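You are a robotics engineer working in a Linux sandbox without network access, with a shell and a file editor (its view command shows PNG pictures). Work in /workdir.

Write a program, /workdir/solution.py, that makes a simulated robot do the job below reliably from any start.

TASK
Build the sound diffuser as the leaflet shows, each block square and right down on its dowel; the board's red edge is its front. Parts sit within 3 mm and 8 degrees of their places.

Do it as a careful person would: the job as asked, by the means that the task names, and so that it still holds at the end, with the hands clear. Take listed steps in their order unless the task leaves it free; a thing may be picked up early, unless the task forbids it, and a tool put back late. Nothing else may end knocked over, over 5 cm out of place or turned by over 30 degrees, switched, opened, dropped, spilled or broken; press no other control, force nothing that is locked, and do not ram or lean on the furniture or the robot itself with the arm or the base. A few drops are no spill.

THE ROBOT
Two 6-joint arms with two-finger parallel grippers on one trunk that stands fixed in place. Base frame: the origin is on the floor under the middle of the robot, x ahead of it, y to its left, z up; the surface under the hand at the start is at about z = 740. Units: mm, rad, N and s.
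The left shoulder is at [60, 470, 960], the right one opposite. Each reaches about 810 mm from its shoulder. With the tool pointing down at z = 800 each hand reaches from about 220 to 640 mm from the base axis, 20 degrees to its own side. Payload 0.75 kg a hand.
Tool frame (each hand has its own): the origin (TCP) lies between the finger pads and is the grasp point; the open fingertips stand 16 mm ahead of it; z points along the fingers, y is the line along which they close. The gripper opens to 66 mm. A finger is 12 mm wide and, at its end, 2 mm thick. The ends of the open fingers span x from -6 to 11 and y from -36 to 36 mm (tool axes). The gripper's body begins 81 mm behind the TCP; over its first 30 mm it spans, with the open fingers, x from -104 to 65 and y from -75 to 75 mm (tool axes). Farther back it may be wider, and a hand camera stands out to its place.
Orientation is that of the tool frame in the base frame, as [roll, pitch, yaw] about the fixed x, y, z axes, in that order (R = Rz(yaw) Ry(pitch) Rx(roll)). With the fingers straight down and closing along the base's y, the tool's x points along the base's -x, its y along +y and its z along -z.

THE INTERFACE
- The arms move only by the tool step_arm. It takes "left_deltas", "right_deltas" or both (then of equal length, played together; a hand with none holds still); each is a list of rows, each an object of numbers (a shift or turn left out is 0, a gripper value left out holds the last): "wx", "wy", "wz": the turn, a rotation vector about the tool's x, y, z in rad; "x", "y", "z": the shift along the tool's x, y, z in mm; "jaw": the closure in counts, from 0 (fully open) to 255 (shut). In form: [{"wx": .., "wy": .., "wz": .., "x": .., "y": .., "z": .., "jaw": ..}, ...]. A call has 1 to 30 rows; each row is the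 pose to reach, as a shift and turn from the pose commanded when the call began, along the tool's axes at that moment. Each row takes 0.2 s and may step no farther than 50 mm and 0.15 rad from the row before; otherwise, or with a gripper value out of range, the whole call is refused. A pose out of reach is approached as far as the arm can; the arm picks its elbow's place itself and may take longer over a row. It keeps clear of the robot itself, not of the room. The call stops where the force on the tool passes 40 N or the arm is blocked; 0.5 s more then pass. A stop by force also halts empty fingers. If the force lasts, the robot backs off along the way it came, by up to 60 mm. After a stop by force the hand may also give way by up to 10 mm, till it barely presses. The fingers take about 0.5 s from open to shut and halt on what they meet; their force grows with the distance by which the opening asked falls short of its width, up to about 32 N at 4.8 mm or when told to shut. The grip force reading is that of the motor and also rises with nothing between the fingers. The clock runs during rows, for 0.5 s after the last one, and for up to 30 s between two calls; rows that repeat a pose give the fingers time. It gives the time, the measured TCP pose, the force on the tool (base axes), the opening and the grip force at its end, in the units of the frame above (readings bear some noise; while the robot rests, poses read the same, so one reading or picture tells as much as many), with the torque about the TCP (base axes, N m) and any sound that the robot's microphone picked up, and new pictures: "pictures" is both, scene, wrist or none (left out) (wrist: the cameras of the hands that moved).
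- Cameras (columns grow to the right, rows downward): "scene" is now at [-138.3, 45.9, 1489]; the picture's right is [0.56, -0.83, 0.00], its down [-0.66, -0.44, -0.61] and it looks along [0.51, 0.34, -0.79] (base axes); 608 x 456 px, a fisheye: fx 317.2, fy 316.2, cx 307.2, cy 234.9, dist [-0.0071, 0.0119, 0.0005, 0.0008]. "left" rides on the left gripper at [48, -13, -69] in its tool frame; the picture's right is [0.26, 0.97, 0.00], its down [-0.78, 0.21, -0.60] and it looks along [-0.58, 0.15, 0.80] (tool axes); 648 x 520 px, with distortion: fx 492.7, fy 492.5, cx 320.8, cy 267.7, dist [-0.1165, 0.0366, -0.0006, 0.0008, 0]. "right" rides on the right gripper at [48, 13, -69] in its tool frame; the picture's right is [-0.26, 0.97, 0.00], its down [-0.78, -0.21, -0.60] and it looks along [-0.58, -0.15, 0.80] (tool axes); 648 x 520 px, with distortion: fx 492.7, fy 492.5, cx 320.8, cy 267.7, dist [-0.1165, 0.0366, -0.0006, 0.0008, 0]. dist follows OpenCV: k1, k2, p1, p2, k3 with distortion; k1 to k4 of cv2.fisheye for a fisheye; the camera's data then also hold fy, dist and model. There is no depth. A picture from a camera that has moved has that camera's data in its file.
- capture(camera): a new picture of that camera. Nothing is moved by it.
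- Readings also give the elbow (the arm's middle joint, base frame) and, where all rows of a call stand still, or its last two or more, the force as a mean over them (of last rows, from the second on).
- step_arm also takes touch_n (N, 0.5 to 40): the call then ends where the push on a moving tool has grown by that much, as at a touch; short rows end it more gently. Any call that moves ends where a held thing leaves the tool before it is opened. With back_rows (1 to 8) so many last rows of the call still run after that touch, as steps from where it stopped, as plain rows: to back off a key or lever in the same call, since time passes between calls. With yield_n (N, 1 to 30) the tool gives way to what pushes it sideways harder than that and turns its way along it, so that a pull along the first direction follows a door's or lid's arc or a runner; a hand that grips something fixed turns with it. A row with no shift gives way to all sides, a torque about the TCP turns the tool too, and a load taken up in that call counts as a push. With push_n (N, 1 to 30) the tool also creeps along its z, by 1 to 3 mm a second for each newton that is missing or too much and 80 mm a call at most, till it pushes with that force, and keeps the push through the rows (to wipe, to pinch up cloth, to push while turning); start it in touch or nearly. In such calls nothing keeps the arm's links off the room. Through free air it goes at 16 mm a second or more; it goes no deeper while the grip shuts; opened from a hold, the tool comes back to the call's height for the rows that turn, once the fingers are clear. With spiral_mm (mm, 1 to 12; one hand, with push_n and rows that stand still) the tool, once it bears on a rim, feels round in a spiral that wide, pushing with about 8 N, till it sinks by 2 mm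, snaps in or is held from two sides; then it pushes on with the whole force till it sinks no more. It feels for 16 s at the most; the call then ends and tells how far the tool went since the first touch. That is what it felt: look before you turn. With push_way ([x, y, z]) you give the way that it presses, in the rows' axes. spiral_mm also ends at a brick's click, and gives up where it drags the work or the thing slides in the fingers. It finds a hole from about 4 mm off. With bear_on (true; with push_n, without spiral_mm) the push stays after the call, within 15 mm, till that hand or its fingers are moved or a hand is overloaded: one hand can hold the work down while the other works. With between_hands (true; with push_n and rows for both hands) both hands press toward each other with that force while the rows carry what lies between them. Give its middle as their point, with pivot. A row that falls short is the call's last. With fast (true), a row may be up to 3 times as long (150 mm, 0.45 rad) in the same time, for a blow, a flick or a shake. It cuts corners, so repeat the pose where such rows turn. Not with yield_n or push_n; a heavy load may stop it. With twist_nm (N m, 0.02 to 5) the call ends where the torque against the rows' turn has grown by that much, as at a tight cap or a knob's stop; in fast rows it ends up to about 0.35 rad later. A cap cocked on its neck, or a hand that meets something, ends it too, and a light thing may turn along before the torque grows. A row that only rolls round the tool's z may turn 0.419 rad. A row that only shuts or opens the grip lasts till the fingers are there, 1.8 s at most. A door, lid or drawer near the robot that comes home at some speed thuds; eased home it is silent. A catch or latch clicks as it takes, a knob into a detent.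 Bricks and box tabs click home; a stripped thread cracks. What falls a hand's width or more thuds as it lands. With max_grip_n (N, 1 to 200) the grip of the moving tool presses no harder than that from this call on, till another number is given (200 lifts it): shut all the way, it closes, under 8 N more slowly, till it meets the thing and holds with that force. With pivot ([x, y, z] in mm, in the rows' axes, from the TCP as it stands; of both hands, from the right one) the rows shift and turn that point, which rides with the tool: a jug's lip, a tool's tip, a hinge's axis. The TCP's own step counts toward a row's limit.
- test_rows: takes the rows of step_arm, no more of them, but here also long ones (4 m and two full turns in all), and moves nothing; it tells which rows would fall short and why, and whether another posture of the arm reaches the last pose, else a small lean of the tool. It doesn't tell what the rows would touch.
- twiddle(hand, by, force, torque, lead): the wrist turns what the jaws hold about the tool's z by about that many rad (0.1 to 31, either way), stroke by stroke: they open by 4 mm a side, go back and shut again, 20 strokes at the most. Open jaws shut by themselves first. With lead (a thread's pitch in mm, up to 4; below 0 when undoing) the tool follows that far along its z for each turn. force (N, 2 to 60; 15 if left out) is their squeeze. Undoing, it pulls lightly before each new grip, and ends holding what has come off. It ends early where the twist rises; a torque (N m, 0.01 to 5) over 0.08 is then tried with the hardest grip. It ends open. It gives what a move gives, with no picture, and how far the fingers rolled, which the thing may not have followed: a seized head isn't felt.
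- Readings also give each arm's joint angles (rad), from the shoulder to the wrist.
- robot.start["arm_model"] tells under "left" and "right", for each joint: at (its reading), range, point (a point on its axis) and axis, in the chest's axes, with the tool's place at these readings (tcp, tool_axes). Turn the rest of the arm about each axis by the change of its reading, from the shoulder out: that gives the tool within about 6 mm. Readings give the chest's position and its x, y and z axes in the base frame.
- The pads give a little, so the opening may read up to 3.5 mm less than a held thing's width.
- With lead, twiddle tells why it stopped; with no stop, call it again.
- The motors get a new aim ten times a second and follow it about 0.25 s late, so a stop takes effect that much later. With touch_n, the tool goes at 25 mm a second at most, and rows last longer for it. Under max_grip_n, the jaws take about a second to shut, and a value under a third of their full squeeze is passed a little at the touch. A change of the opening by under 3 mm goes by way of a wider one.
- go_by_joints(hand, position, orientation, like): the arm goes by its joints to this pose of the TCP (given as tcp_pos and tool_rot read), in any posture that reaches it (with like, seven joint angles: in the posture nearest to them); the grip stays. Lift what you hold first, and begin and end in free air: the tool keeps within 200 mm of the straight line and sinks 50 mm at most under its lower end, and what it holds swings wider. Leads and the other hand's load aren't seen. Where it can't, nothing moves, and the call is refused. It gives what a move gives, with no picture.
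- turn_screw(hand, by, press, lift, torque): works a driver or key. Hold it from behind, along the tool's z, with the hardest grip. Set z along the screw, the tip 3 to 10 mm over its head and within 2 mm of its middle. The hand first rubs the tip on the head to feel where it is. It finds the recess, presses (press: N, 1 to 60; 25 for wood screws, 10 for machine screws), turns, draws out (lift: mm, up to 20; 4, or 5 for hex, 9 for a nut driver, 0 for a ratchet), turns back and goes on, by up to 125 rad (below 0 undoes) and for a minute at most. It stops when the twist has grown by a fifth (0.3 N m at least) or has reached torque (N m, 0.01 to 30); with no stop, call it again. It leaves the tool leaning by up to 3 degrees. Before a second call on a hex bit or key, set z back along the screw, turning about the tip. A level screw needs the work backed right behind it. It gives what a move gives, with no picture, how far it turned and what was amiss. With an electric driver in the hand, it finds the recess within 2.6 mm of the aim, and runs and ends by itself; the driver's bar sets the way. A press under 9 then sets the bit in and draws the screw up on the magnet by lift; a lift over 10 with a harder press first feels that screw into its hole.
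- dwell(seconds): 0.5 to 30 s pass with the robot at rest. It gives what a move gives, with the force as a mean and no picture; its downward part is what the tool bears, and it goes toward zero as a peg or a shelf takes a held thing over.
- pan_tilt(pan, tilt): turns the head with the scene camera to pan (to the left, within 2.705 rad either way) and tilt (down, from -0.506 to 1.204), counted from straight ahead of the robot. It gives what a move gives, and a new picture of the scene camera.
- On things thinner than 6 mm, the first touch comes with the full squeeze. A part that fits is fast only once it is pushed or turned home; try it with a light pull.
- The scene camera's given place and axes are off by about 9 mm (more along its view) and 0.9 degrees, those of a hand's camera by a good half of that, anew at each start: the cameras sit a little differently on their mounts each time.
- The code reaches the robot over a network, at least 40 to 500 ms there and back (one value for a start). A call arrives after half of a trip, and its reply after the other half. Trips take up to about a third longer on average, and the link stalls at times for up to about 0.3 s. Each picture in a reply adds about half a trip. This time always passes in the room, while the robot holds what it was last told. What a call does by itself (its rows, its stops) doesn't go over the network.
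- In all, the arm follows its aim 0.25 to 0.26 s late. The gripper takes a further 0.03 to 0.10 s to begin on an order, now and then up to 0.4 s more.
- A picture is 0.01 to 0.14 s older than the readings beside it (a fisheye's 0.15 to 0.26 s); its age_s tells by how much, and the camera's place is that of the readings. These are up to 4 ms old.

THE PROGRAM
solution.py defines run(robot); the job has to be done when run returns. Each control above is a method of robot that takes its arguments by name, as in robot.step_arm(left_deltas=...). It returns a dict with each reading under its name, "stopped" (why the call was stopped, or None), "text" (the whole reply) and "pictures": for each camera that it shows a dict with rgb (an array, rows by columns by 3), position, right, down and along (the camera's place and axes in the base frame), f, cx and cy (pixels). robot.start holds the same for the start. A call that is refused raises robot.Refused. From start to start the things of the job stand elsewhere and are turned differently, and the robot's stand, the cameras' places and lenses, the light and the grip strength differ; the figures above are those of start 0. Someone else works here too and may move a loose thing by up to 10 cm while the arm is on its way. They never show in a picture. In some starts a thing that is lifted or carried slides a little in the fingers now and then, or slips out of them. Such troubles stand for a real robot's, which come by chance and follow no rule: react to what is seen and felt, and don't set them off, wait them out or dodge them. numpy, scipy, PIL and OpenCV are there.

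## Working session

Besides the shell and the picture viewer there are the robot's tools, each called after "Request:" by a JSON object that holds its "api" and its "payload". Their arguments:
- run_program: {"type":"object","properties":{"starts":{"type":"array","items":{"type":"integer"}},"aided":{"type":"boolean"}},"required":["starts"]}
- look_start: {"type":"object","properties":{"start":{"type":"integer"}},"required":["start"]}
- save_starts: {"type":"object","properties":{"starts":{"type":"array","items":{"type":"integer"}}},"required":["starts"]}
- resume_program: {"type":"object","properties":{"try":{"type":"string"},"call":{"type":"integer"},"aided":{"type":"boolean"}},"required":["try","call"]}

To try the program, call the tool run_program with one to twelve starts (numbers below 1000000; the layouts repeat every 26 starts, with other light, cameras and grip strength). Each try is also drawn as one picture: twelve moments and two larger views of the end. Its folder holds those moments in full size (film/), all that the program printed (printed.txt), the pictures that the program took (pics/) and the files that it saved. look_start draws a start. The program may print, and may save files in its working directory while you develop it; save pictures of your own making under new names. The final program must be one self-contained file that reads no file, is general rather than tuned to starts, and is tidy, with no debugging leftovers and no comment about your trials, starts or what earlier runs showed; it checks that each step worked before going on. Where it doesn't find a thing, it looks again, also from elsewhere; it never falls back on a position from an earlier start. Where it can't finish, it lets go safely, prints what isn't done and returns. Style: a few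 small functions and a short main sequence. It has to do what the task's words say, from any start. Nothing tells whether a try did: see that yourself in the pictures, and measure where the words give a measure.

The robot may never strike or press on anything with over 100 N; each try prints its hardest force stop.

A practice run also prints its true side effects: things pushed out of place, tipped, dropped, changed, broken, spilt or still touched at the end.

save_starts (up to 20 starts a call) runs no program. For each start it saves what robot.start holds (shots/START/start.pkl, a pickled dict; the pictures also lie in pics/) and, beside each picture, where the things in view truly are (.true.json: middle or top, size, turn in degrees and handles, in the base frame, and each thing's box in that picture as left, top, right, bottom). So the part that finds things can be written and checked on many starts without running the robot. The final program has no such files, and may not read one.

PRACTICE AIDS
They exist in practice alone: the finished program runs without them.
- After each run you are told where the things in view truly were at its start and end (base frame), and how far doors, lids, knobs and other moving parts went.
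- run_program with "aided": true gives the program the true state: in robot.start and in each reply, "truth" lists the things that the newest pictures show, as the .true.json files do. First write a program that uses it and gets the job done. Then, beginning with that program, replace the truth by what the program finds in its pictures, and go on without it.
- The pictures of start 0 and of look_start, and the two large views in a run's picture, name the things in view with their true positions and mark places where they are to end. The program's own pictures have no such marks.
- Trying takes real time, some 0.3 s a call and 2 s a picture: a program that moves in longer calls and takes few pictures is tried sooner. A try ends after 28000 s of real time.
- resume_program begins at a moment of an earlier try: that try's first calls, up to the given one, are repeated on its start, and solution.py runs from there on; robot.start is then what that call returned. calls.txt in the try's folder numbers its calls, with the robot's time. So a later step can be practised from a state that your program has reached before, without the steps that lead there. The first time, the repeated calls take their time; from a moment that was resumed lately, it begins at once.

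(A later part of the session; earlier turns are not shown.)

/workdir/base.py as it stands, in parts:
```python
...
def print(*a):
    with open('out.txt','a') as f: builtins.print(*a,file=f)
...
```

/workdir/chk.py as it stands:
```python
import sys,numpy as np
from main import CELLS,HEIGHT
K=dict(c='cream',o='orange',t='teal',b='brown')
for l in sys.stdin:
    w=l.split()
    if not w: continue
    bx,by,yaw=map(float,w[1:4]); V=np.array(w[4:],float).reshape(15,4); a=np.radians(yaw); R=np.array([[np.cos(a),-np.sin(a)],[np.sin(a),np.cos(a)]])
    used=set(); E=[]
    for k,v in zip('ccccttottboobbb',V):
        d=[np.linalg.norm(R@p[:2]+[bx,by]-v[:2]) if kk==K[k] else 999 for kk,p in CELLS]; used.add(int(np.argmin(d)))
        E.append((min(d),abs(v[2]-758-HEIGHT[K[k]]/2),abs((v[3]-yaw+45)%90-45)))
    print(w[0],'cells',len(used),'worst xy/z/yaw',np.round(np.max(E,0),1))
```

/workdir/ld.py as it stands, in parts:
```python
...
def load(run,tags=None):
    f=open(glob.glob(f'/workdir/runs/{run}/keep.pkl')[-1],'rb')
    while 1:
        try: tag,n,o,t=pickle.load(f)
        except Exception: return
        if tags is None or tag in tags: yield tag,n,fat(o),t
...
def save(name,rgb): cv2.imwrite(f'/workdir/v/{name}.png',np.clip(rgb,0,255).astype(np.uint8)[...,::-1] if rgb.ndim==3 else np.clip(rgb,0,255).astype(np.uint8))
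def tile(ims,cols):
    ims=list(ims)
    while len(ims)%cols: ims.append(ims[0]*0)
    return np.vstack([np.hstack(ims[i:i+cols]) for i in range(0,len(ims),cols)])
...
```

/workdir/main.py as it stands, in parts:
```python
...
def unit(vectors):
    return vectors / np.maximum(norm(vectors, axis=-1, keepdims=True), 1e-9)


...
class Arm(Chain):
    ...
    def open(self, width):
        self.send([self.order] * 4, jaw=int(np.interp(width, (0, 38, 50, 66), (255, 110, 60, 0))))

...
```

Request:
{"api": "run_program", "payload": {"starts": [366,367,368,369,370,371,372,375,376]}}

```text
start 366: the program ran to its end; ended at 1819 s after 979 calls; force stops 0; side effects: none; picture: runs/036_start366/film.png
truly, at the start (base frame, mm): dowelled board middle [514.0, 137.0, 755.0], turned -4.0 degrees; short cream block middle [310.0, 285.0, 752.0], turned 58.0 degrees; short cream block middle [337.0, 73.0, 752.0], turned 127.0 degrees; short cream block middle [292.0, -39.0, 752.0], turned -1.0 degrees; short cream block middle [479.0, 346.0, 752.0], turned -84.0 degrees; teal block middle [300.0, 155.0, 777.0], turned -62.0 degrees; teal block middle [410.0, -13.0, 777.0], turned -98.0 degrees; orange block middle [416.0, -90.0, 765.0], turned -108.0 degrees; teal block middle [377.0, 279.0, 777.0], turned -89.0 degrees; teal block middle [467.0, 279.0, 777.0], turned -98.0 degrees; tall brown block middle [471.0, -11.0, 790.0], turned -107.0 degrees; orange block middle [561.0, -124.0, 765.0], turned -88.0 degrees; orange block middle [650.0, 224.0, 765.0], turned -85.0 degrees; tall brown block middle [568.0, 293.0, 790.0], turned -91.0 degrees; tall brown block middle [643.0, -9.0, 790.0], turned -103.0 degrees; tall brown block middle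 [573.0, -37.0, 790.0], turned -96.0 degrees
truly, at the end (base frame, mm): dowelled board middle [512.0, 138.0, 755.0], turned -4.0 degrees; short cream block middle [488.0, 80.0, 770.0], turned 86.0 degrees; short cream block middle [576.0, 195.0, 770.0], turned 176.0 degrees; short cream block middle [531.0, 117.0, 770.0], turned 87.0 degrees; short cream block middle [453.0, 162.0, 770.0], turned 177.0 degrees; teal block middle [536.0, 197.0, 795.0], turned 86.0 degrees; teal block middle [571.0, 115.0, 795.0], turned -94.0 degrees; orange block middle [573.0, 155.0, 783.0], turned -94.0 degrees; teal block middle [493.0, 160.0, 795.0], turned -94.0 degrees; teal block middle [451.0, 122.0, 795.0], turned -94.0 degrees; tall brown block middle [491.0, 120.0, 808.0], turned -94.0 degrees; orange block middle [496.0, 200.0, 783.0], turned 86.0 degrees; orange block middle [528.0, 77.0, 783.0], turned -94.0 degrees; tall brown block middle [456.0, 202.0, 808.0], turned -93.0 degrees; tall brown block middle [568.0, 75.0, 808.0], turned -93.0 degrees; tall brown block middle [533.0, 157.0, 808.0], turned -3.0 degrees

start 367: the program ran to its end; ended at 1888 s after 1078 calls; force stops 0; side effects: none; picture: runs/036_start367/film.png
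truly, at the start (base frame, mm): dowelled board middle [512.0, 137.0, 755.0], turned -90.0 degrees; short cream block middle [358.0, 242.0, 752.0], turned -98.0 degrees; short cream block middle [302.0, 47.0, 752.0], turned -102.0 degrees; short cream block middle [354.0, -75.0, 752.0], turned -70.0 degrees; short cream block middle [287.0, 316.0, 752.0], turned -119.0 degrees; teal block middle [364.0, 157.0, 777.0], turned -80.0 degrees; teal block middle [305.0, 108.0, 777.0], turned -92.0 degrees; orange block middle [548.0, 0.0, 765.0], turned -78.0 degrees; teal block middle [548.0, 350.0, 777.0], turned -95.0 degrees; teal block middle [419.0, 264.0, 777.0], turned -80.0 degrees; tall brown block middle [477.0, -4.0, 790.0], turned -68.0 degrees; orange block middle [429.0, -124.0, 765.0], turned -57.0 degrees; orange block middle [492.0, 293.0, 765.0], turned 176.0 degrees; tall brown block middle [640.0, 177.0, 790.0], turned -84.0 degrees; tall brown block middle [614.0, -9.0, 790.0], turned -69.0 degrees; tall brown block middle [607.0, -88.0, 790.0], turned -91.0 degrees
truly, at the end (base frame, mm): dowelled board middle [506.0, 141.0, 755.0], turned -90.0 degrees; short cream block middle [447.0, 161.0, 770.0], turned -91.0 degrees; short cream block middle [486.0, 120.0, 770.0], turned 0.0 degrees; short cream block middle [566.0, 80.0, 770.0], turned 0.0 degrees; short cream block middle [527.0, 200.0, 770.0], turned -91.0 degrees; teal block middle [486.0, 81.0, 795.0], turned 0.0 degrees; teal block middle [566.0, 120.0, 795.0], turned -91.0 degrees; orange block middle [567.0, 160.0, 783.0], turned -91.0 degrees; teal block middle [487.0, 200.0, 795.0], turned 180.0 degrees; teal block middle [527.0, 160.0, 795.0], turned -91.0 degrees; tall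 brown block middle [527.0, 120.0, 808.0], turned 0.0 degrees; orange block middle [526.0, 81.0, 783.0], turned 0.0 degrees; orange block middle [446.0, 121.0, 783.0], turned -90.0 degrees; tall brown block middle [567.0, 200.0, 808.0], turned 0.0 degrees; tall brown block middle [486.0, 161.0, 808.0], turned 180.0 degrees; tall brown block middle [446.0, 81.0, 808.0], turned 0.0 degrees
Taking stock again: the orange block is not where it was.
Taking stock again: the brown block hangs by its edge.

start 368: the program ran to its end; ended at 1670 s after 856 calls; force stops 0; side effects: none; picture: runs/036_start368/film.png
truly, at the start (base frame, mm): dowelled board middle [527.0, 143.0, 755.0], turned -87.0 degrees; short cream block middle [393.0, 275.0, 752.0], turned 85.0 degrees; short cream block middle [383.0, -28.0, 752.0], turned -82.0 degrees; short cream block middle [392.0, -112.0, 752.0], turned -107.0 degrees; short cream block middle [405.0, 340.0, 752.0], turned -126.0 degrees; teal block middle [381.0, 168.0, 777.0], turned -78.0 degrees; teal block middle [351.0, 56.0, 777.0], turned -109.0 degrees; orange block middle [444.0, -32.0, 765.0], turned -98.0 degrees; teal block middle [484.0, 279.0, 777.0], turned -92.0 degrees; teal block middle [602.0, 275.0, 777.0], turned -101.0 degrees; tall brown block middle [561.0, -10.0, 790.0], turned -71.0 degrees; orange block middle [545.0, -121.0, 765.0], turned -86.0 degrees; orange block middle [653.0, 353.0, 765.0], turned 21.0 degrees; tall brown block middle [662.0, 123.0, 790.0], turned -161.0 degrees; tall brown block middle [632.0, -2.0, 790.0], turned -68.0 degrees; tall brown block middle [643.0, -89.0, 790.0], turned -109.0 degrees
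truly, at the end (base frame, mm): dowelled board middle [523.0, 146.0, 755.0], turned -87.0 degrees; short cream block middle [504.0, 125.0, 770.0], turned -176.0 degrees; short cream block middle [587.0, 90.0, 770.0], turned -86.0 degrees; short cream block middle [462.0, 163.0, 770.0], turned 3.0 degrees; short cream block middle [540.0, 207.0, 770.0], turned -87.0 degrees; teal block middle [507.0, 85.0, 795.0], turned 3.0 degrees; teal block middle [584.0, 130.0, 795.0], turned -87.0 degrees; orange block middle [582.0, 170.0, 783.0], turned -87.0 degrees; teal block middle [499.0, 205.0, 795.0], turned -86.0 degrees; teal block middle [542.0, 168.0, 795.0], turned -87.0 degrees; tall brown block middle [544.0, 128.0, 808.0], turned 3.0 degrees; orange block middle [464.0, 123.0, 783.0], turned 93.0 degrees; orange block middle [547.0, 87.0, 783.0], turned 3.0 degrees; tall brown block middle [580.0, 210.0, 808.0], turned -87.0 degrees; tall brown block middle [467.0, 83.0, 808.0], turned 94.0 degrees; tall brown block middle [502.0, 165.0, 808.0], turned -177.0 degrees

start 369: the program ran to its end; ended at 1404 s after 780 calls; force stops 0; side effects: none; picture: runs/036_start369/film.png
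truly, at the start (base frame, mm): dowelled board middle [384.0, 172.0, 755.0], turned -6.0 degrees; short cream block middle [363.0, 317.0, 752.0], turned -116.0 degrees; short cream block middle [300.0, 34.0, 752.0], turned -89.0 degrees; short cream block middle [330.0, -49.0, 752.0], turned -90.0 degrees; short cream block middle [396.0, 397.0, 752.0], turned -96.0 degrees; teal block middle [433.0, 324.0, 777.0], turned -91.0 degrees; teal block middle [387.0, 33.0, 777.0], turned -96.0 degrees; orange block middle [398.0, -29.0, 765.0], turned -82.0 degrees; teal block middle [483.0, 387.0, 777.0], turned -96.0 degrees; teal block middle [614.0, 289.0, 777.0], turned -111.0 degrees; tall brown block middle [569.0, 110.0, 790.0], turned -131.0 degrees; orange block middle [515.0, -26.0, 765.0], turned -85.0 degrees; orange block middle [545.0, 351.0, 765.0], turned -86.0 degrees; tall brown block middle [540.0, 260.0, 790.0], turned -66.0 degrees; tall brown block middle [573.0, 36.0, 790.0], turned -112.0 degrees; tall brown block middle [609.0, -130.0, 790.0], turned 142.0 degrees
truly, at the end (base frame, mm): dowelled board middle [382.0, 174.0, 755.0], turned -6.0 degrees; short cream block middle [448.0, 227.0, 770.0], turned -97.0 degrees; short cream block middle [400.0, 152.0, 770.0], turned -6.0 degrees; short cream block middle [356.0, 116.0, 770.0], turned -96.0 degrees; short cream block middle [324.0, 200.0, 770.0], turned -96.0 degrees; teal block middle [408.0, 231.0, 795.0], turned -96.0 degrees; teal block middle [439.0, 148.0, 795.0], turned -96.0 degrees; orange block middle [395.0, 112.0, 783.0], turned -6.0 degrees; teal block middle [320.0, 160.0, 795.0], turned 174.0 degrees; teal block middle [364.0, 196.0, 795.0], turned 84.0 degrees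; tall brown block middle [404.0, 192.0, 808.0], turned -96.0 degrees; orange block middle [444.0, 187.0, 783.0], turned -96.0 degrees; orange block middle [368.0, 236.0, 783.0], turned 174.0 degrees; tall brown block middle [435.0, 108.0, 808.0], turned -96.0 degrees; tall brown block middle [360.0, 156.0, 808.0], turned -97.0 degrees; tall brown block middle [328.0, 240.0, 808.0], turned 174.0 degrees

start 370: the program ran to its end; ended at 1843 s after 933 calls; force stops 0; side effects: none; picture: runs/036_start370/film.png
truly, at the start (base frame, mm): dowelled board middle [502.0, 139.0, 755.0], turned 90.0 degrees; short cream block middle [290.0, 297.0, 752.0], turned -68.0 degrees; short cream block middle [341.0, 32.0, 752.0], turned -138.0 degrees; short cream block middle [315.0, -74.0, 752.0], turned -66.0 degrees; short cream block middle [406.0, 295.0, 752.0], turned -73.0 degrees; teal block middle [342.0, 202.0, 777.0], turned 28.0 degrees; teal block middle [422.0, 2.0, 777.0], turned 116.0 degrees; orange block middle [398.0, -90.0, 765.0], turned 79.0 degrees; teal block middle [471.0, 333.0, 777.0], turned -95.0 degrees; teal block middle [490.0, 273.0, 777.0], turned -89.0 degrees; tall brown block middle [490.0, 2.0, 790.0], turned -103.0 degrees; orange block middle [522.0, -103.0, 765.0], turned -109.0 degrees; orange block middle [633.0, 346.0, 765.0], turned -168.0 degrees; tall brown block middle [572.0, 275.0, 790.0], turned -64.0 degrees; tall brown block middle [625.0, -33.0, 790.0], turned -86.0 degrees; tall brown block middle [569.0, -38.0, 790.0], turned -86.0 degrees
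truly, at the end (base frame, mm): dowelled board middle [499.0, 141.0, 755.0], turned 90.0 degrees; short cream block middle [519.0, 161.0, 770.0], turned -90.0 degrees; short cream block middle [479.0, 81.0, 770.0], turned -180.0 degrees; short cream block middle [560.0, 121.0, 770.0], turned 0.0 degrees; short cream block middle [440.0, 201.0, 770.0], turned 0.0 degrees; teal block middle [519.0, 81.0, 795.0], turned 90.0 degrees; teal block middle [479.0, 121.0, 795.0], turned 90.0 degrees; orange block middle [440.0, 121.0, 783.0], turned 90.0 degrees; teal block middle [440.0, 161.0, 795.0], turned -90.0 degrees; teal block middle [519.0, 201.0, 795.0], turned -90.0 degrees; tall brown block middle [519.0, 121.0, 808.0], turned -90.0 degrees; orange block middle [479.0, 201.0, 783.0], turned 90.0 degrees; orange block middle [559.0, 160.0, 783.0], turned 180.0 degrees; tall brown block middle [559.0, 201.0, 808.0], turned 0.0 degrees; tall brown block middle [479.0, 161.0, 808.0], turned 90.0 degrees; tall brown block middle [439.0, 81.0, 808.0], turned 0.0 degrees

start 371: the program ran to its end; ended at 1979 s after 1108 calls; force stops 0; side effects: none; picture: runs/036_start371/film.png
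truly, at the start (base frame, mm): dowelled board middle [530.0, 130.0, 755.0], turned -90.0 degrees; short cream block middle [366.0, 256.0, 752.0], turned -106.0 degrees; short cream block middle [377.0, -1.0, 752.0], turned -73.0 degrees; short cream block middle [366.0, -136.0, 752.0], turned -71.0 degrees; short cream block middle [532.0, 338.0, 752.0], turned -93.0 degrees; teal block middle [390.0, 176.0, 777.0], turned 157.0 degrees; teal block middle [469.0, -25.0, 777.0], turned -87.0 degrees; orange block middle [476.0, -94.0, 765.0], turned -89.0 degrees; teal block middle [594.0, 354.0, 777.0], turned -79.0 degrees; teal block middle [495.0, 264.0, 777.0], turned 133.0 degrees; tall brown block middle [530.0, -20.0, 790.0], turned -149.0 degrees; orange block middle [558.0, -121.0, 765.0], turned -118.0 degrees; orange block middle [652.0, 322.0, 765.0], turned -86.0 degrees; tall brown block middle [616.0, 259.0, 790.0], turned -72.0 degrees; tall brown block middle [679.0, 23.0, 790.0], turned -96.0 degrees; tall brown block middle [650.0, -115.0, 790.0], turned -114.0 degrees
truly, at the end (base frame, mm): dowelled board middle [530.0, 130.0, 755.0], turned -90.0 degrees; short cream block middle [510.0, 110.0, 770.0], turned 0.0 degrees; short cream block middle [549.0, 190.0, 770.0], turned -90.0 degrees; short cream block middle [590.0, 70.0, 770.0], turned 0.0 degrees; short cream block middle [470.0, 150.0, 770.0], turned -90.0 degrees; teal block middle [509.0, 190.0, 795.0], turned 180.0 degrees; teal block middle [550.0, 150.0, 795.0], turned 0.0 degrees; orange block middle [590.0, 150.0, 783.0], turned 0.0 degrees; teal block middle [590.0, 110.0, 795.0], turned -90.0 degrees; teal block middle [510.0, 70.0, 795.0], turned -179.0 degrees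; tall brown block middle [550.0, 110.0, 808.0], turned -89.0 degrees; orange block middle [470.0, 110.0, 783.0], turned 180.0 degrees; orange block middle [550.0, 70.0, 783.0], turned -90.0 degrees; tall brown block middle [589.0, 190.0, 808.0], turned -90.0 degrees; tall brown block middle [470.0, 69.0, 808.0], turned -90.0 degrees; tall brown block middle [509.0, 150.0, 808.0], turned 0.0 degrees
Taking stock again: the left arm: stopped in row 10 (left hand): the held thing left the tool; the commanded pose is now the measured one.

start 372: the program ran to its end; ended at 1937 s after 915 calls; force stops 0; side effects: none; picture: runs/036_start372/film.png
truly, at the start (base frame, mm): dowelled board middle [530.0, 130.0, 755.0], turned -90.0 degrees; short cream block middle [387.0, 257.0, 752.0], turned 90.0 degrees; short cream block middle [373.0, -28.0, 752.0], turned -101.0 degrees; short cream block middle [394.0, -93.0, 752.0], turned -80.0 degrees; short cream block middle [363.0, 336.0, 752.0], turned -126.0 degrees; teal block middle [347.0, 167.0, 777.0], turned -74.0 degrees; teal block middle [366.0, 49.0, 777.0], turned -97.0 degrees; orange block middle [443.0, -15.0, 765.0], turned -77.0 degrees; teal block middle [472.0, 289.0, 777.0], turned -96.0 degrees; teal block middle [573.0, 273.0, 777.0], turned -106.0 degrees; tall brown block middle [540.0, -10.0, 790.0], turned 145.0 degrees; orange block middle [458.0, -113.0, 765.0], turned -68.0 degrees; orange block middle [653.0, 344.0, 765.0], turned -79.0 degrees; tall brown block middle [666.0, 211.0, 790.0], turned 92.0 degrees; tall brown block middle [613.0, -25.0, 790.0], turned -82.0 degrees; tall brown block middle [638.0, -129.0, 790.0], turned -107.0 degrees
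truly, at the end (base frame, mm): dowelled board middle [532.0, 129.0, 755.0], turned -89.0 degrees; short cream block middle [512.0, 109.0, 770.0], turned 91.0 degrees; short cream block middle [593.0, 70.0, 770.0], turned -179.0 degrees; short cream block middle [472.0, 149.0, 770.0], turned 1.0 degrees; short cream block middle [551.0, 189.0, 770.0], turned -90.0 degrees; teal block middle [512.0, 69.0, 795.0], turned 1.0 degrees; teal block middle [592.0, 110.0, 795.0], turned -90.0 degrees; orange block middle [553.0, 70.0, 783.0], turned 1.0 degrees; teal block middle [552.0, 150.0, 795.0], turned -90.0 degrees; teal block middle [511.0, 189.0, 795.0], turned -90.0 degrees; tall brown block middle [591.0, 190.0, 808.0], turned -179.0 degrees; orange block middle [472.0, 109.0, 783.0], turned 0.0 degrees; orange block middle [592.0, 150.0, 783.0], turned -90.0 degrees; tall brown block middle [552.0, 110.0, 808.0], turned 91.0 degrees; tall brown block middle [512.0, 149.0, 808.0], turned 90.0 degrees; tall brown block middle [472.0, 69.0, 808.0], turned -180.0 degrees
Taking stock again: the teal block is not where it was.

start 375: the program ran to its end; ended at 2019 s after 1129 calls; force stops 0; side effects: none; picture: runs/036_start375/film.png
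truly, at the start (base frame, mm): dowelled board middle [557.0, 131.0, 755.0], turned -93.0 degrees; short cream block middle [371.0, 271.0, 752.0], turned -129.0 degrees; short cream block middle [369.0, -4.0, 752.0], turned -34.0 degrees; short cream block middle [337.0, -131.0, 752.0], turned -111.0 degrees; short cream block middle [438.0, 334.0, 752.0], turned -79.0 degrees; teal block middle [412.0, 168.0, 777.0], turned -101.0 degrees; teal block middle [349.0, 93.0, 777.0], turned 39.0 degrees; orange block middle [455.0, -55.0, 765.0], turned -98.0 degrees; teal block middle [466.0, 266.0, 777.0], turned -68.0 degrees; teal block middle [580.0, 297.0, 777.0], turned -82.0 degrees; tall brown block middle [536.0, -25.0, 790.0], turned -97.0 degrees; orange block middle [486.0, -121.0, 765.0], turned -178.0 degrees; orange block middle [712.0, 375.0, 765.0], turned -42.0 degrees; tall brown block middle [647.0, 278.0, 790.0], turned -90.0 degrees; tall brown block middle [624.0, -16.0, 790.0], turned -101.0 degrees; tall brown block middle [629.0, -131.0, 790.0], turned -94.0 degrees
truly, at the end (base frame, mm): dowelled board middle [556.0, 131.0, 755.0], turned -93.0 degrees; short cream block middle [535.0, 113.0, 770.0], turned -94.0 degrees; short cream block middle [580.0, 190.0, 770.0], turned -94.0 degrees; short cream block middle [613.0, 68.0, 770.0], turned -93.0 degrees; short cream block middle [498.0, 155.0, 770.0], turned 176.0 degrees; teal block middle [533.0, 72.0, 795.0], turned -93.0 degrees; teal block middle [615.0, 107.0, 795.0], turned -3.0 degrees; orange block middle [573.0, 70.0, 783.0], turned -93.0 degrees; teal block middle [577.0, 150.0, 795.0], turned -93.0 degrees; teal block middle [540.0, 192.0, 795.0], turned -3.0 degrees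; tall brown block middle [575.0, 110.0, 808.0], turned -93.0 degrees; orange block middle [617.0, 147.0, 783.0], turned 176.0 degrees; orange block middle [495.0, 115.0, 783.0], turned -3.0 degrees; tall brown block middle [620.0, 188.0, 808.0], turned -93.0 degrees; tall brown block middle [538.0, 153.0, 808.0], turned -93.0 degrees; tall brown block middle [493.0, 75.0, 808.0], turned -4.0 degrees
Taking stock again: the cream block is not where it was.
Taking stock again: the left arm: stopped in row 5 (left hand): the held thing left the tool; the commanded pose is now the measured one.

start 376: the program ran to its end; ended at 2197 s after 1035 calls; force stops 0; side effects: none; picture: runs/036_start376/film.png
truly, at the start (base frame, mm): dowelled board middle [543.0, 118.0, 755.0], turned -88.0 degrees; short cream block middle [337.0, 204.0, 752.0], turned -30.0 degrees; short cream block middle [391.0, 79.0, 752.0], turned 104.0 degrees; short cream block middle [366.0, -51.0, 752.0], turned -121.0 degrees; short cream block middle [441.0, 332.0, 752.0], turned -69.0 degrees; teal block middle [406.0, 178.0, 777.0], turned -68.0 degrees; teal block middle [462.0, -29.0, 777.0], turned -92.0 degrees; orange block middle [480.0, -122.0, 765.0], turned -76.0 degrees; teal block middle [527.0, 337.0, 777.0], turned -85.0 degrees; teal block middle [445.0, 263.0, 777.0], turned -71.0 degrees; tall brown block middle [548.0, -26.0, 790.0], turned -67.0 degrees; orange block middle [546.0, -102.0, 765.0], turned -89.0 degrees; orange block middle [621.0, 380.0, 765.0], turned -89.0 degrees; tall brown block middle [610.0, 288.0, 790.0], turned -76.0 degrees; tall brown block middle [636.0, -16.0, 790.0], turned -60.0 degrees; tall brown block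 middle [608.0, -97.0, 790.0], turned -82.0 degrees
truly, at the end (base frame, mm): dowelled board middle [544.0, 118.0, 755.0], turned -88.0 degrees; short cream block middle [525.0, 97.0, 770.0], turned 3.0 degrees; short cream block middle [561.0, 179.0, 770.0], turned 92.0 degrees; short cream block middle [606.0, 61.0, 770.0], turned -88.0 degrees; short cream block middle [483.0, 136.0, 770.0], turned -88.0 degrees; teal block middle [526.0, 57.0, 795.0], turned 2.0 degrees; teal block middle [604.0, 101.0, 795.0], turned 3.0 degrees; orange block middle [484.0, 96.0, 783.0], turned 3.0 degrees; teal block middle [521.0, 177.0, 795.0], turned 92.0 degrees; teal block middle [563.0, 139.0, 795.0], turned -88.0 degrees; tall brown block middle [564.0, 99.0, 808.0], turned 2.0 degrees; orange block middle [566.0, 59.0, 783.0], turned -88.0 degrees; orange block middle [603.0, 140.0, 783.0], turned 2.0 degrees; tall brown block middle [601.0, 180.0, 808.0], turned -88.0 degrees; tall brown block middle [523.0, 137.0, 808.0], turned 2.0 degrees; tall brown block middle [486.0, 56.0, 808.0], turned 3.0 degrees
Taking stock again: the cream block is not where it was.
```

```bash
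cd /workdir; python3 chk.py <<'E'
366 512 138 -4 488 80 770 86 576 195 770 176 531 117 770 87 453 162 770 177 536 197 795 86 571 115 795 -94 573 155 783 -94 493 160 795 -94 451 122 795 -94 491 120 808 -94 496 200 783 86 528 77 783 -94 456 202 808 -93 568 75 808 -93 533 157 808 -3
367 506 141 -90 447 161 770 -91 486 120 770 0 566 80 770 0 527 200 770 -91 486 81 795 0 566 120 795 -91 567 160 783 -91 487 200 795 180 527 160 795 -91 527 120 808 0 526 81 783 0 446 121 783 -90 567 200 808 0 486 161 808 180 446 81 808 0
368 523 146 -87 504 125 770 -176 587 90 770 -86 462 163 770 3 540 207 770 -87 507 85 795 3 584 130 795 -87 582 170 783 -87 499 205 795 -86 542 168 795 -87 544 128 808 3 464 123 783 93 547 87 783 3 580 210 808 -87 467 83 808 94 502 165 808 -177
369 382 174 -6 448 227 770 -97 400 152 770 -6 356 116 770 -96 324 200 770 -96 408 231 795 -96 439 148 795 -96 395 112 783 -6 320 160 795 174 364 196 795 84 404 192 808 -96 444 187 783 -96 368 236 783 174 435 108 808 -96 360 156 808 -97 328 240 808 174
370 499 141 90 519 161 770 -90 479 81 770 -180 560 121 770 0 440 201 770 0 519 81 795 90 479 121 795 90 440 121 783 90 440 161 795 -90 519 201 795 -90 519 121 808 -90 479 201 783 90 559 160 783 180 559 201 808 0 479 161 808 90 439 81 808 0
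371 530 130 -90 510 110 770 0 549 190 770 -90 590 70 770 0 470 150 770 -90 509 190 795 180 550 150 795 0 590 150 783 0 590 110 795 -90 510 70 795 -179 550 110 808 -89 470 110 783 180 550 70 783 -90 589 190 808 -90 470 69 808 -90 509 150 808 0
372 532 129 -89 512 109 770 91 593 70 770 -179 472 149 770 1 551 189 770 -90 512 69 795 1 592 110 795 -90 553 70 783 1 552 150 795 -90 511 189 795 -90 591 190 808 -179 472 109 783 0 592 150 783 -90 552 110 808 91 512 149 808 90 472 69 808 -180
375 556 131 -93 535 113 770 -94 580 190 770 -94 613 68 770 -93 498 155 770 176 533 72 795 -93 615 107 795 -3 573 70 783 -93 577 150 795 -93 540 192 795 -3 575 110 808 -93 617 147 783 176 495 115 783 -3 620 188 808 -93 538 153 808 -93 493 75 808 -4
376 544 118 -88 525 97 770 3 561 179 770 92 606 61 770 -88 483 136 770 -88 526 57 795 2 604 101 795 3 484 96 783 3 521 177 795 92 563 139 795 -88 564 99 808 2 566 59 783 -88 603 140 783 2 601 180 808 -88 523 137 808 2 486 56 808 3
E
cmp solution.py final_033.py && echo same; R="runs/03[3-6]_*/printed.txt"; echo slips $(grep -lE 'left the tool|slipped' $R | wc -l) hangs $(grep -l hangs $R | wc -l) moved $(grep -lE 'been moved|not where' $R | wc -l)
```

```text
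366 cells 15 worst xy/z/yaw [1.3 0.5 1. ]
367 cells 15 worst xy/z/yaw [1.4 0.5 1. ]
368 cells 15 worst xy/z/yaw [1.2 0.5 1. ]
369 cells 15 worst xy/z/yaw [0.7 0.5 1. ]
370 cells 15 worst xy/z/yaw [1.  0.5 0. ]
371 cells 15 worst xy/z/yaw [1.  0.5 1. ]
372 cells 15 worst xy/z/yaw [1.5 0.5 1. ]
375 cells 15 worst xy/z/yaw [1.3 0.5 1. ]
376 cells 15 worst xy/z/yaw [1.1 0.5 1. ]
same
slips 6 hangs 2 moved 12
```

View /workdir/runs/036_start375/film.png

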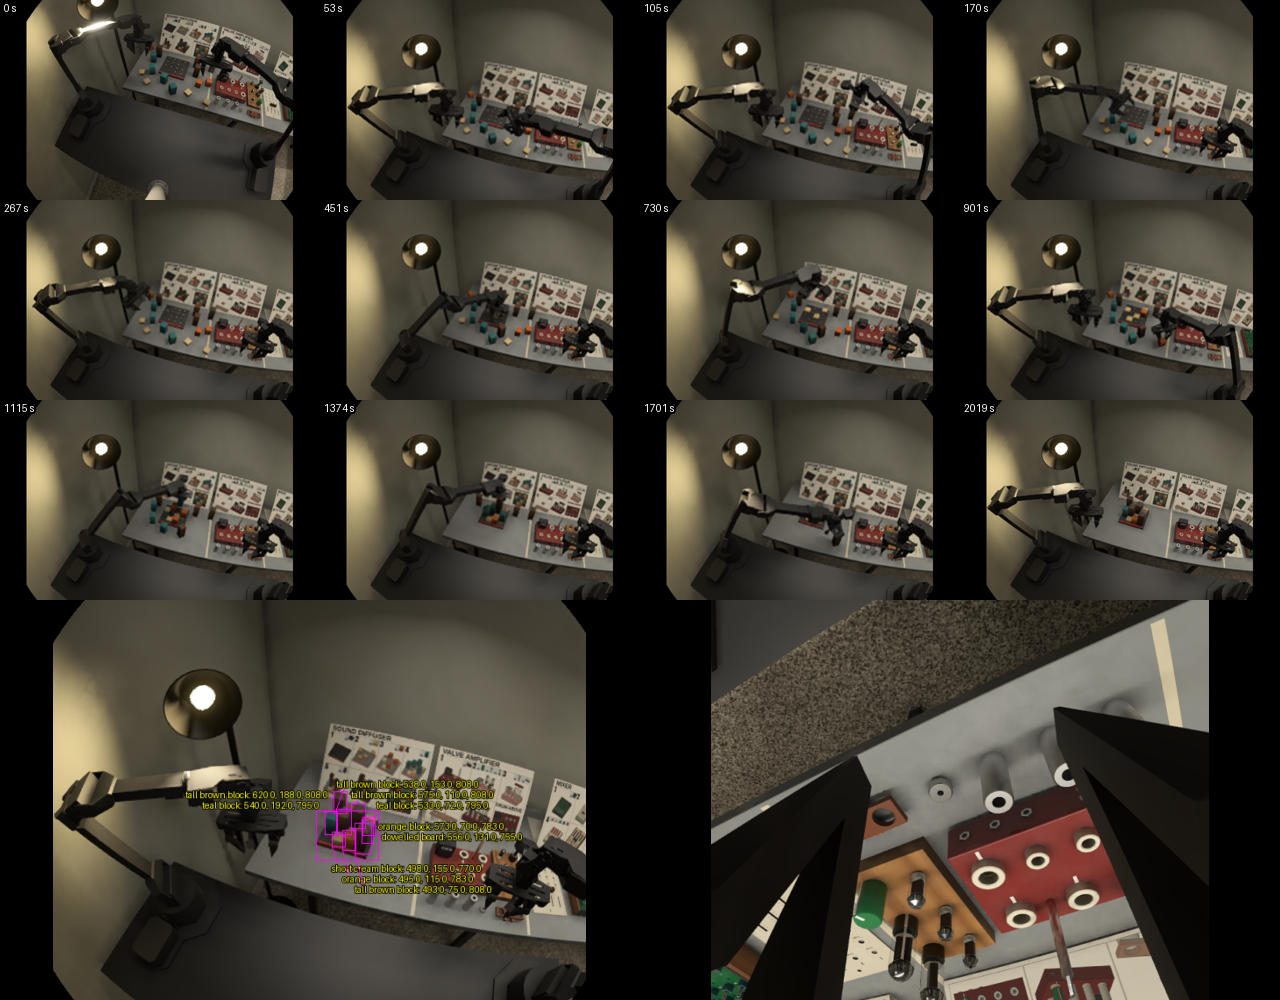

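```bash
cd /workdir && ls runs/035_start361 runs/035_start361/pics | head -12; ls runs/035_start361/pics | wc -l; cat > /tmp/q.py <<'E'
from ld import *
c=[]
for f in glob.glob('runs/035_start361/pics/*.json'):
    if 'scene' in f or 'true' in f: continue
    j=json.load(open(f))
    if 'position' not in j: continue
    d=np.array([790,20,800])-j['position']; c.append((unit(d)@j['along']-norm(d)/2000,f))
c.sort(reverse=True); print(c[:6])
ims=[cv2.imread([g for g in glob.glob(f[:-5]+'.*') if not g.endswith('json')][0])[::-1,::-1,::-1] for _,f in c[:6]]
save('leaf361',tile(ims,3))
E
python3 - < /tmp/q.py
```

```text
runs/035_start361:
calls.txt
film
film.png
pics
printed.txt
solution.py

runs/035_start361/pics:
000_left.json
000_left.png
000_right.json
418
[(np.float64(0.8149246718625018), 'runs/035_start361/pics/535_left.json'), (np.float64(0.7846891695963201), 'runs/035_start361/pics/1000_right.json'), (np.float64(0.7819002778726076), 'runs/035_start361/pics/990_right.json'), (np.float64(0.771735588641189), 'runs/035_start361/pics/682_left.json'), (np.float64(0.7707291822720924), 'runs/035_start361/pics/524_left.json'), (np.float64(0.764969763305391), 'runs/035_start361/pics/068_right.json')]
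```

View /workdir/v/leaf361.png

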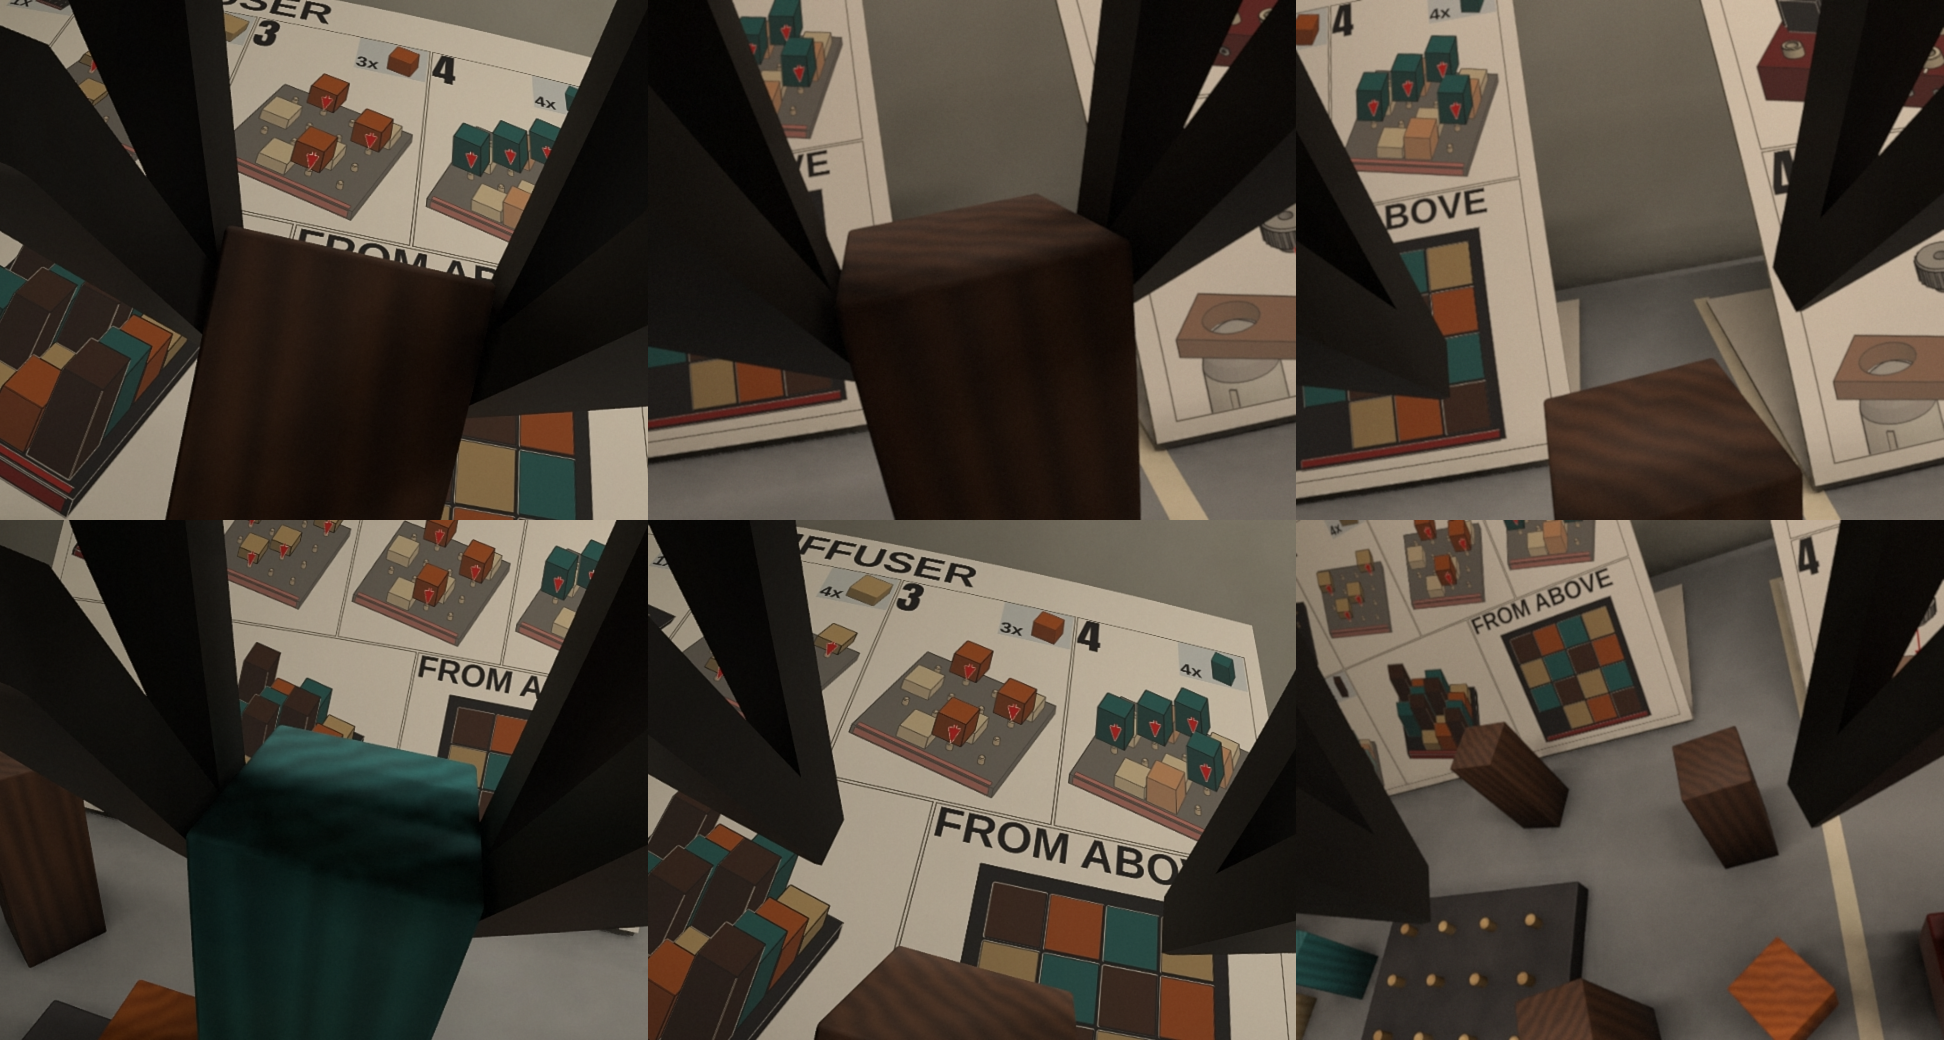

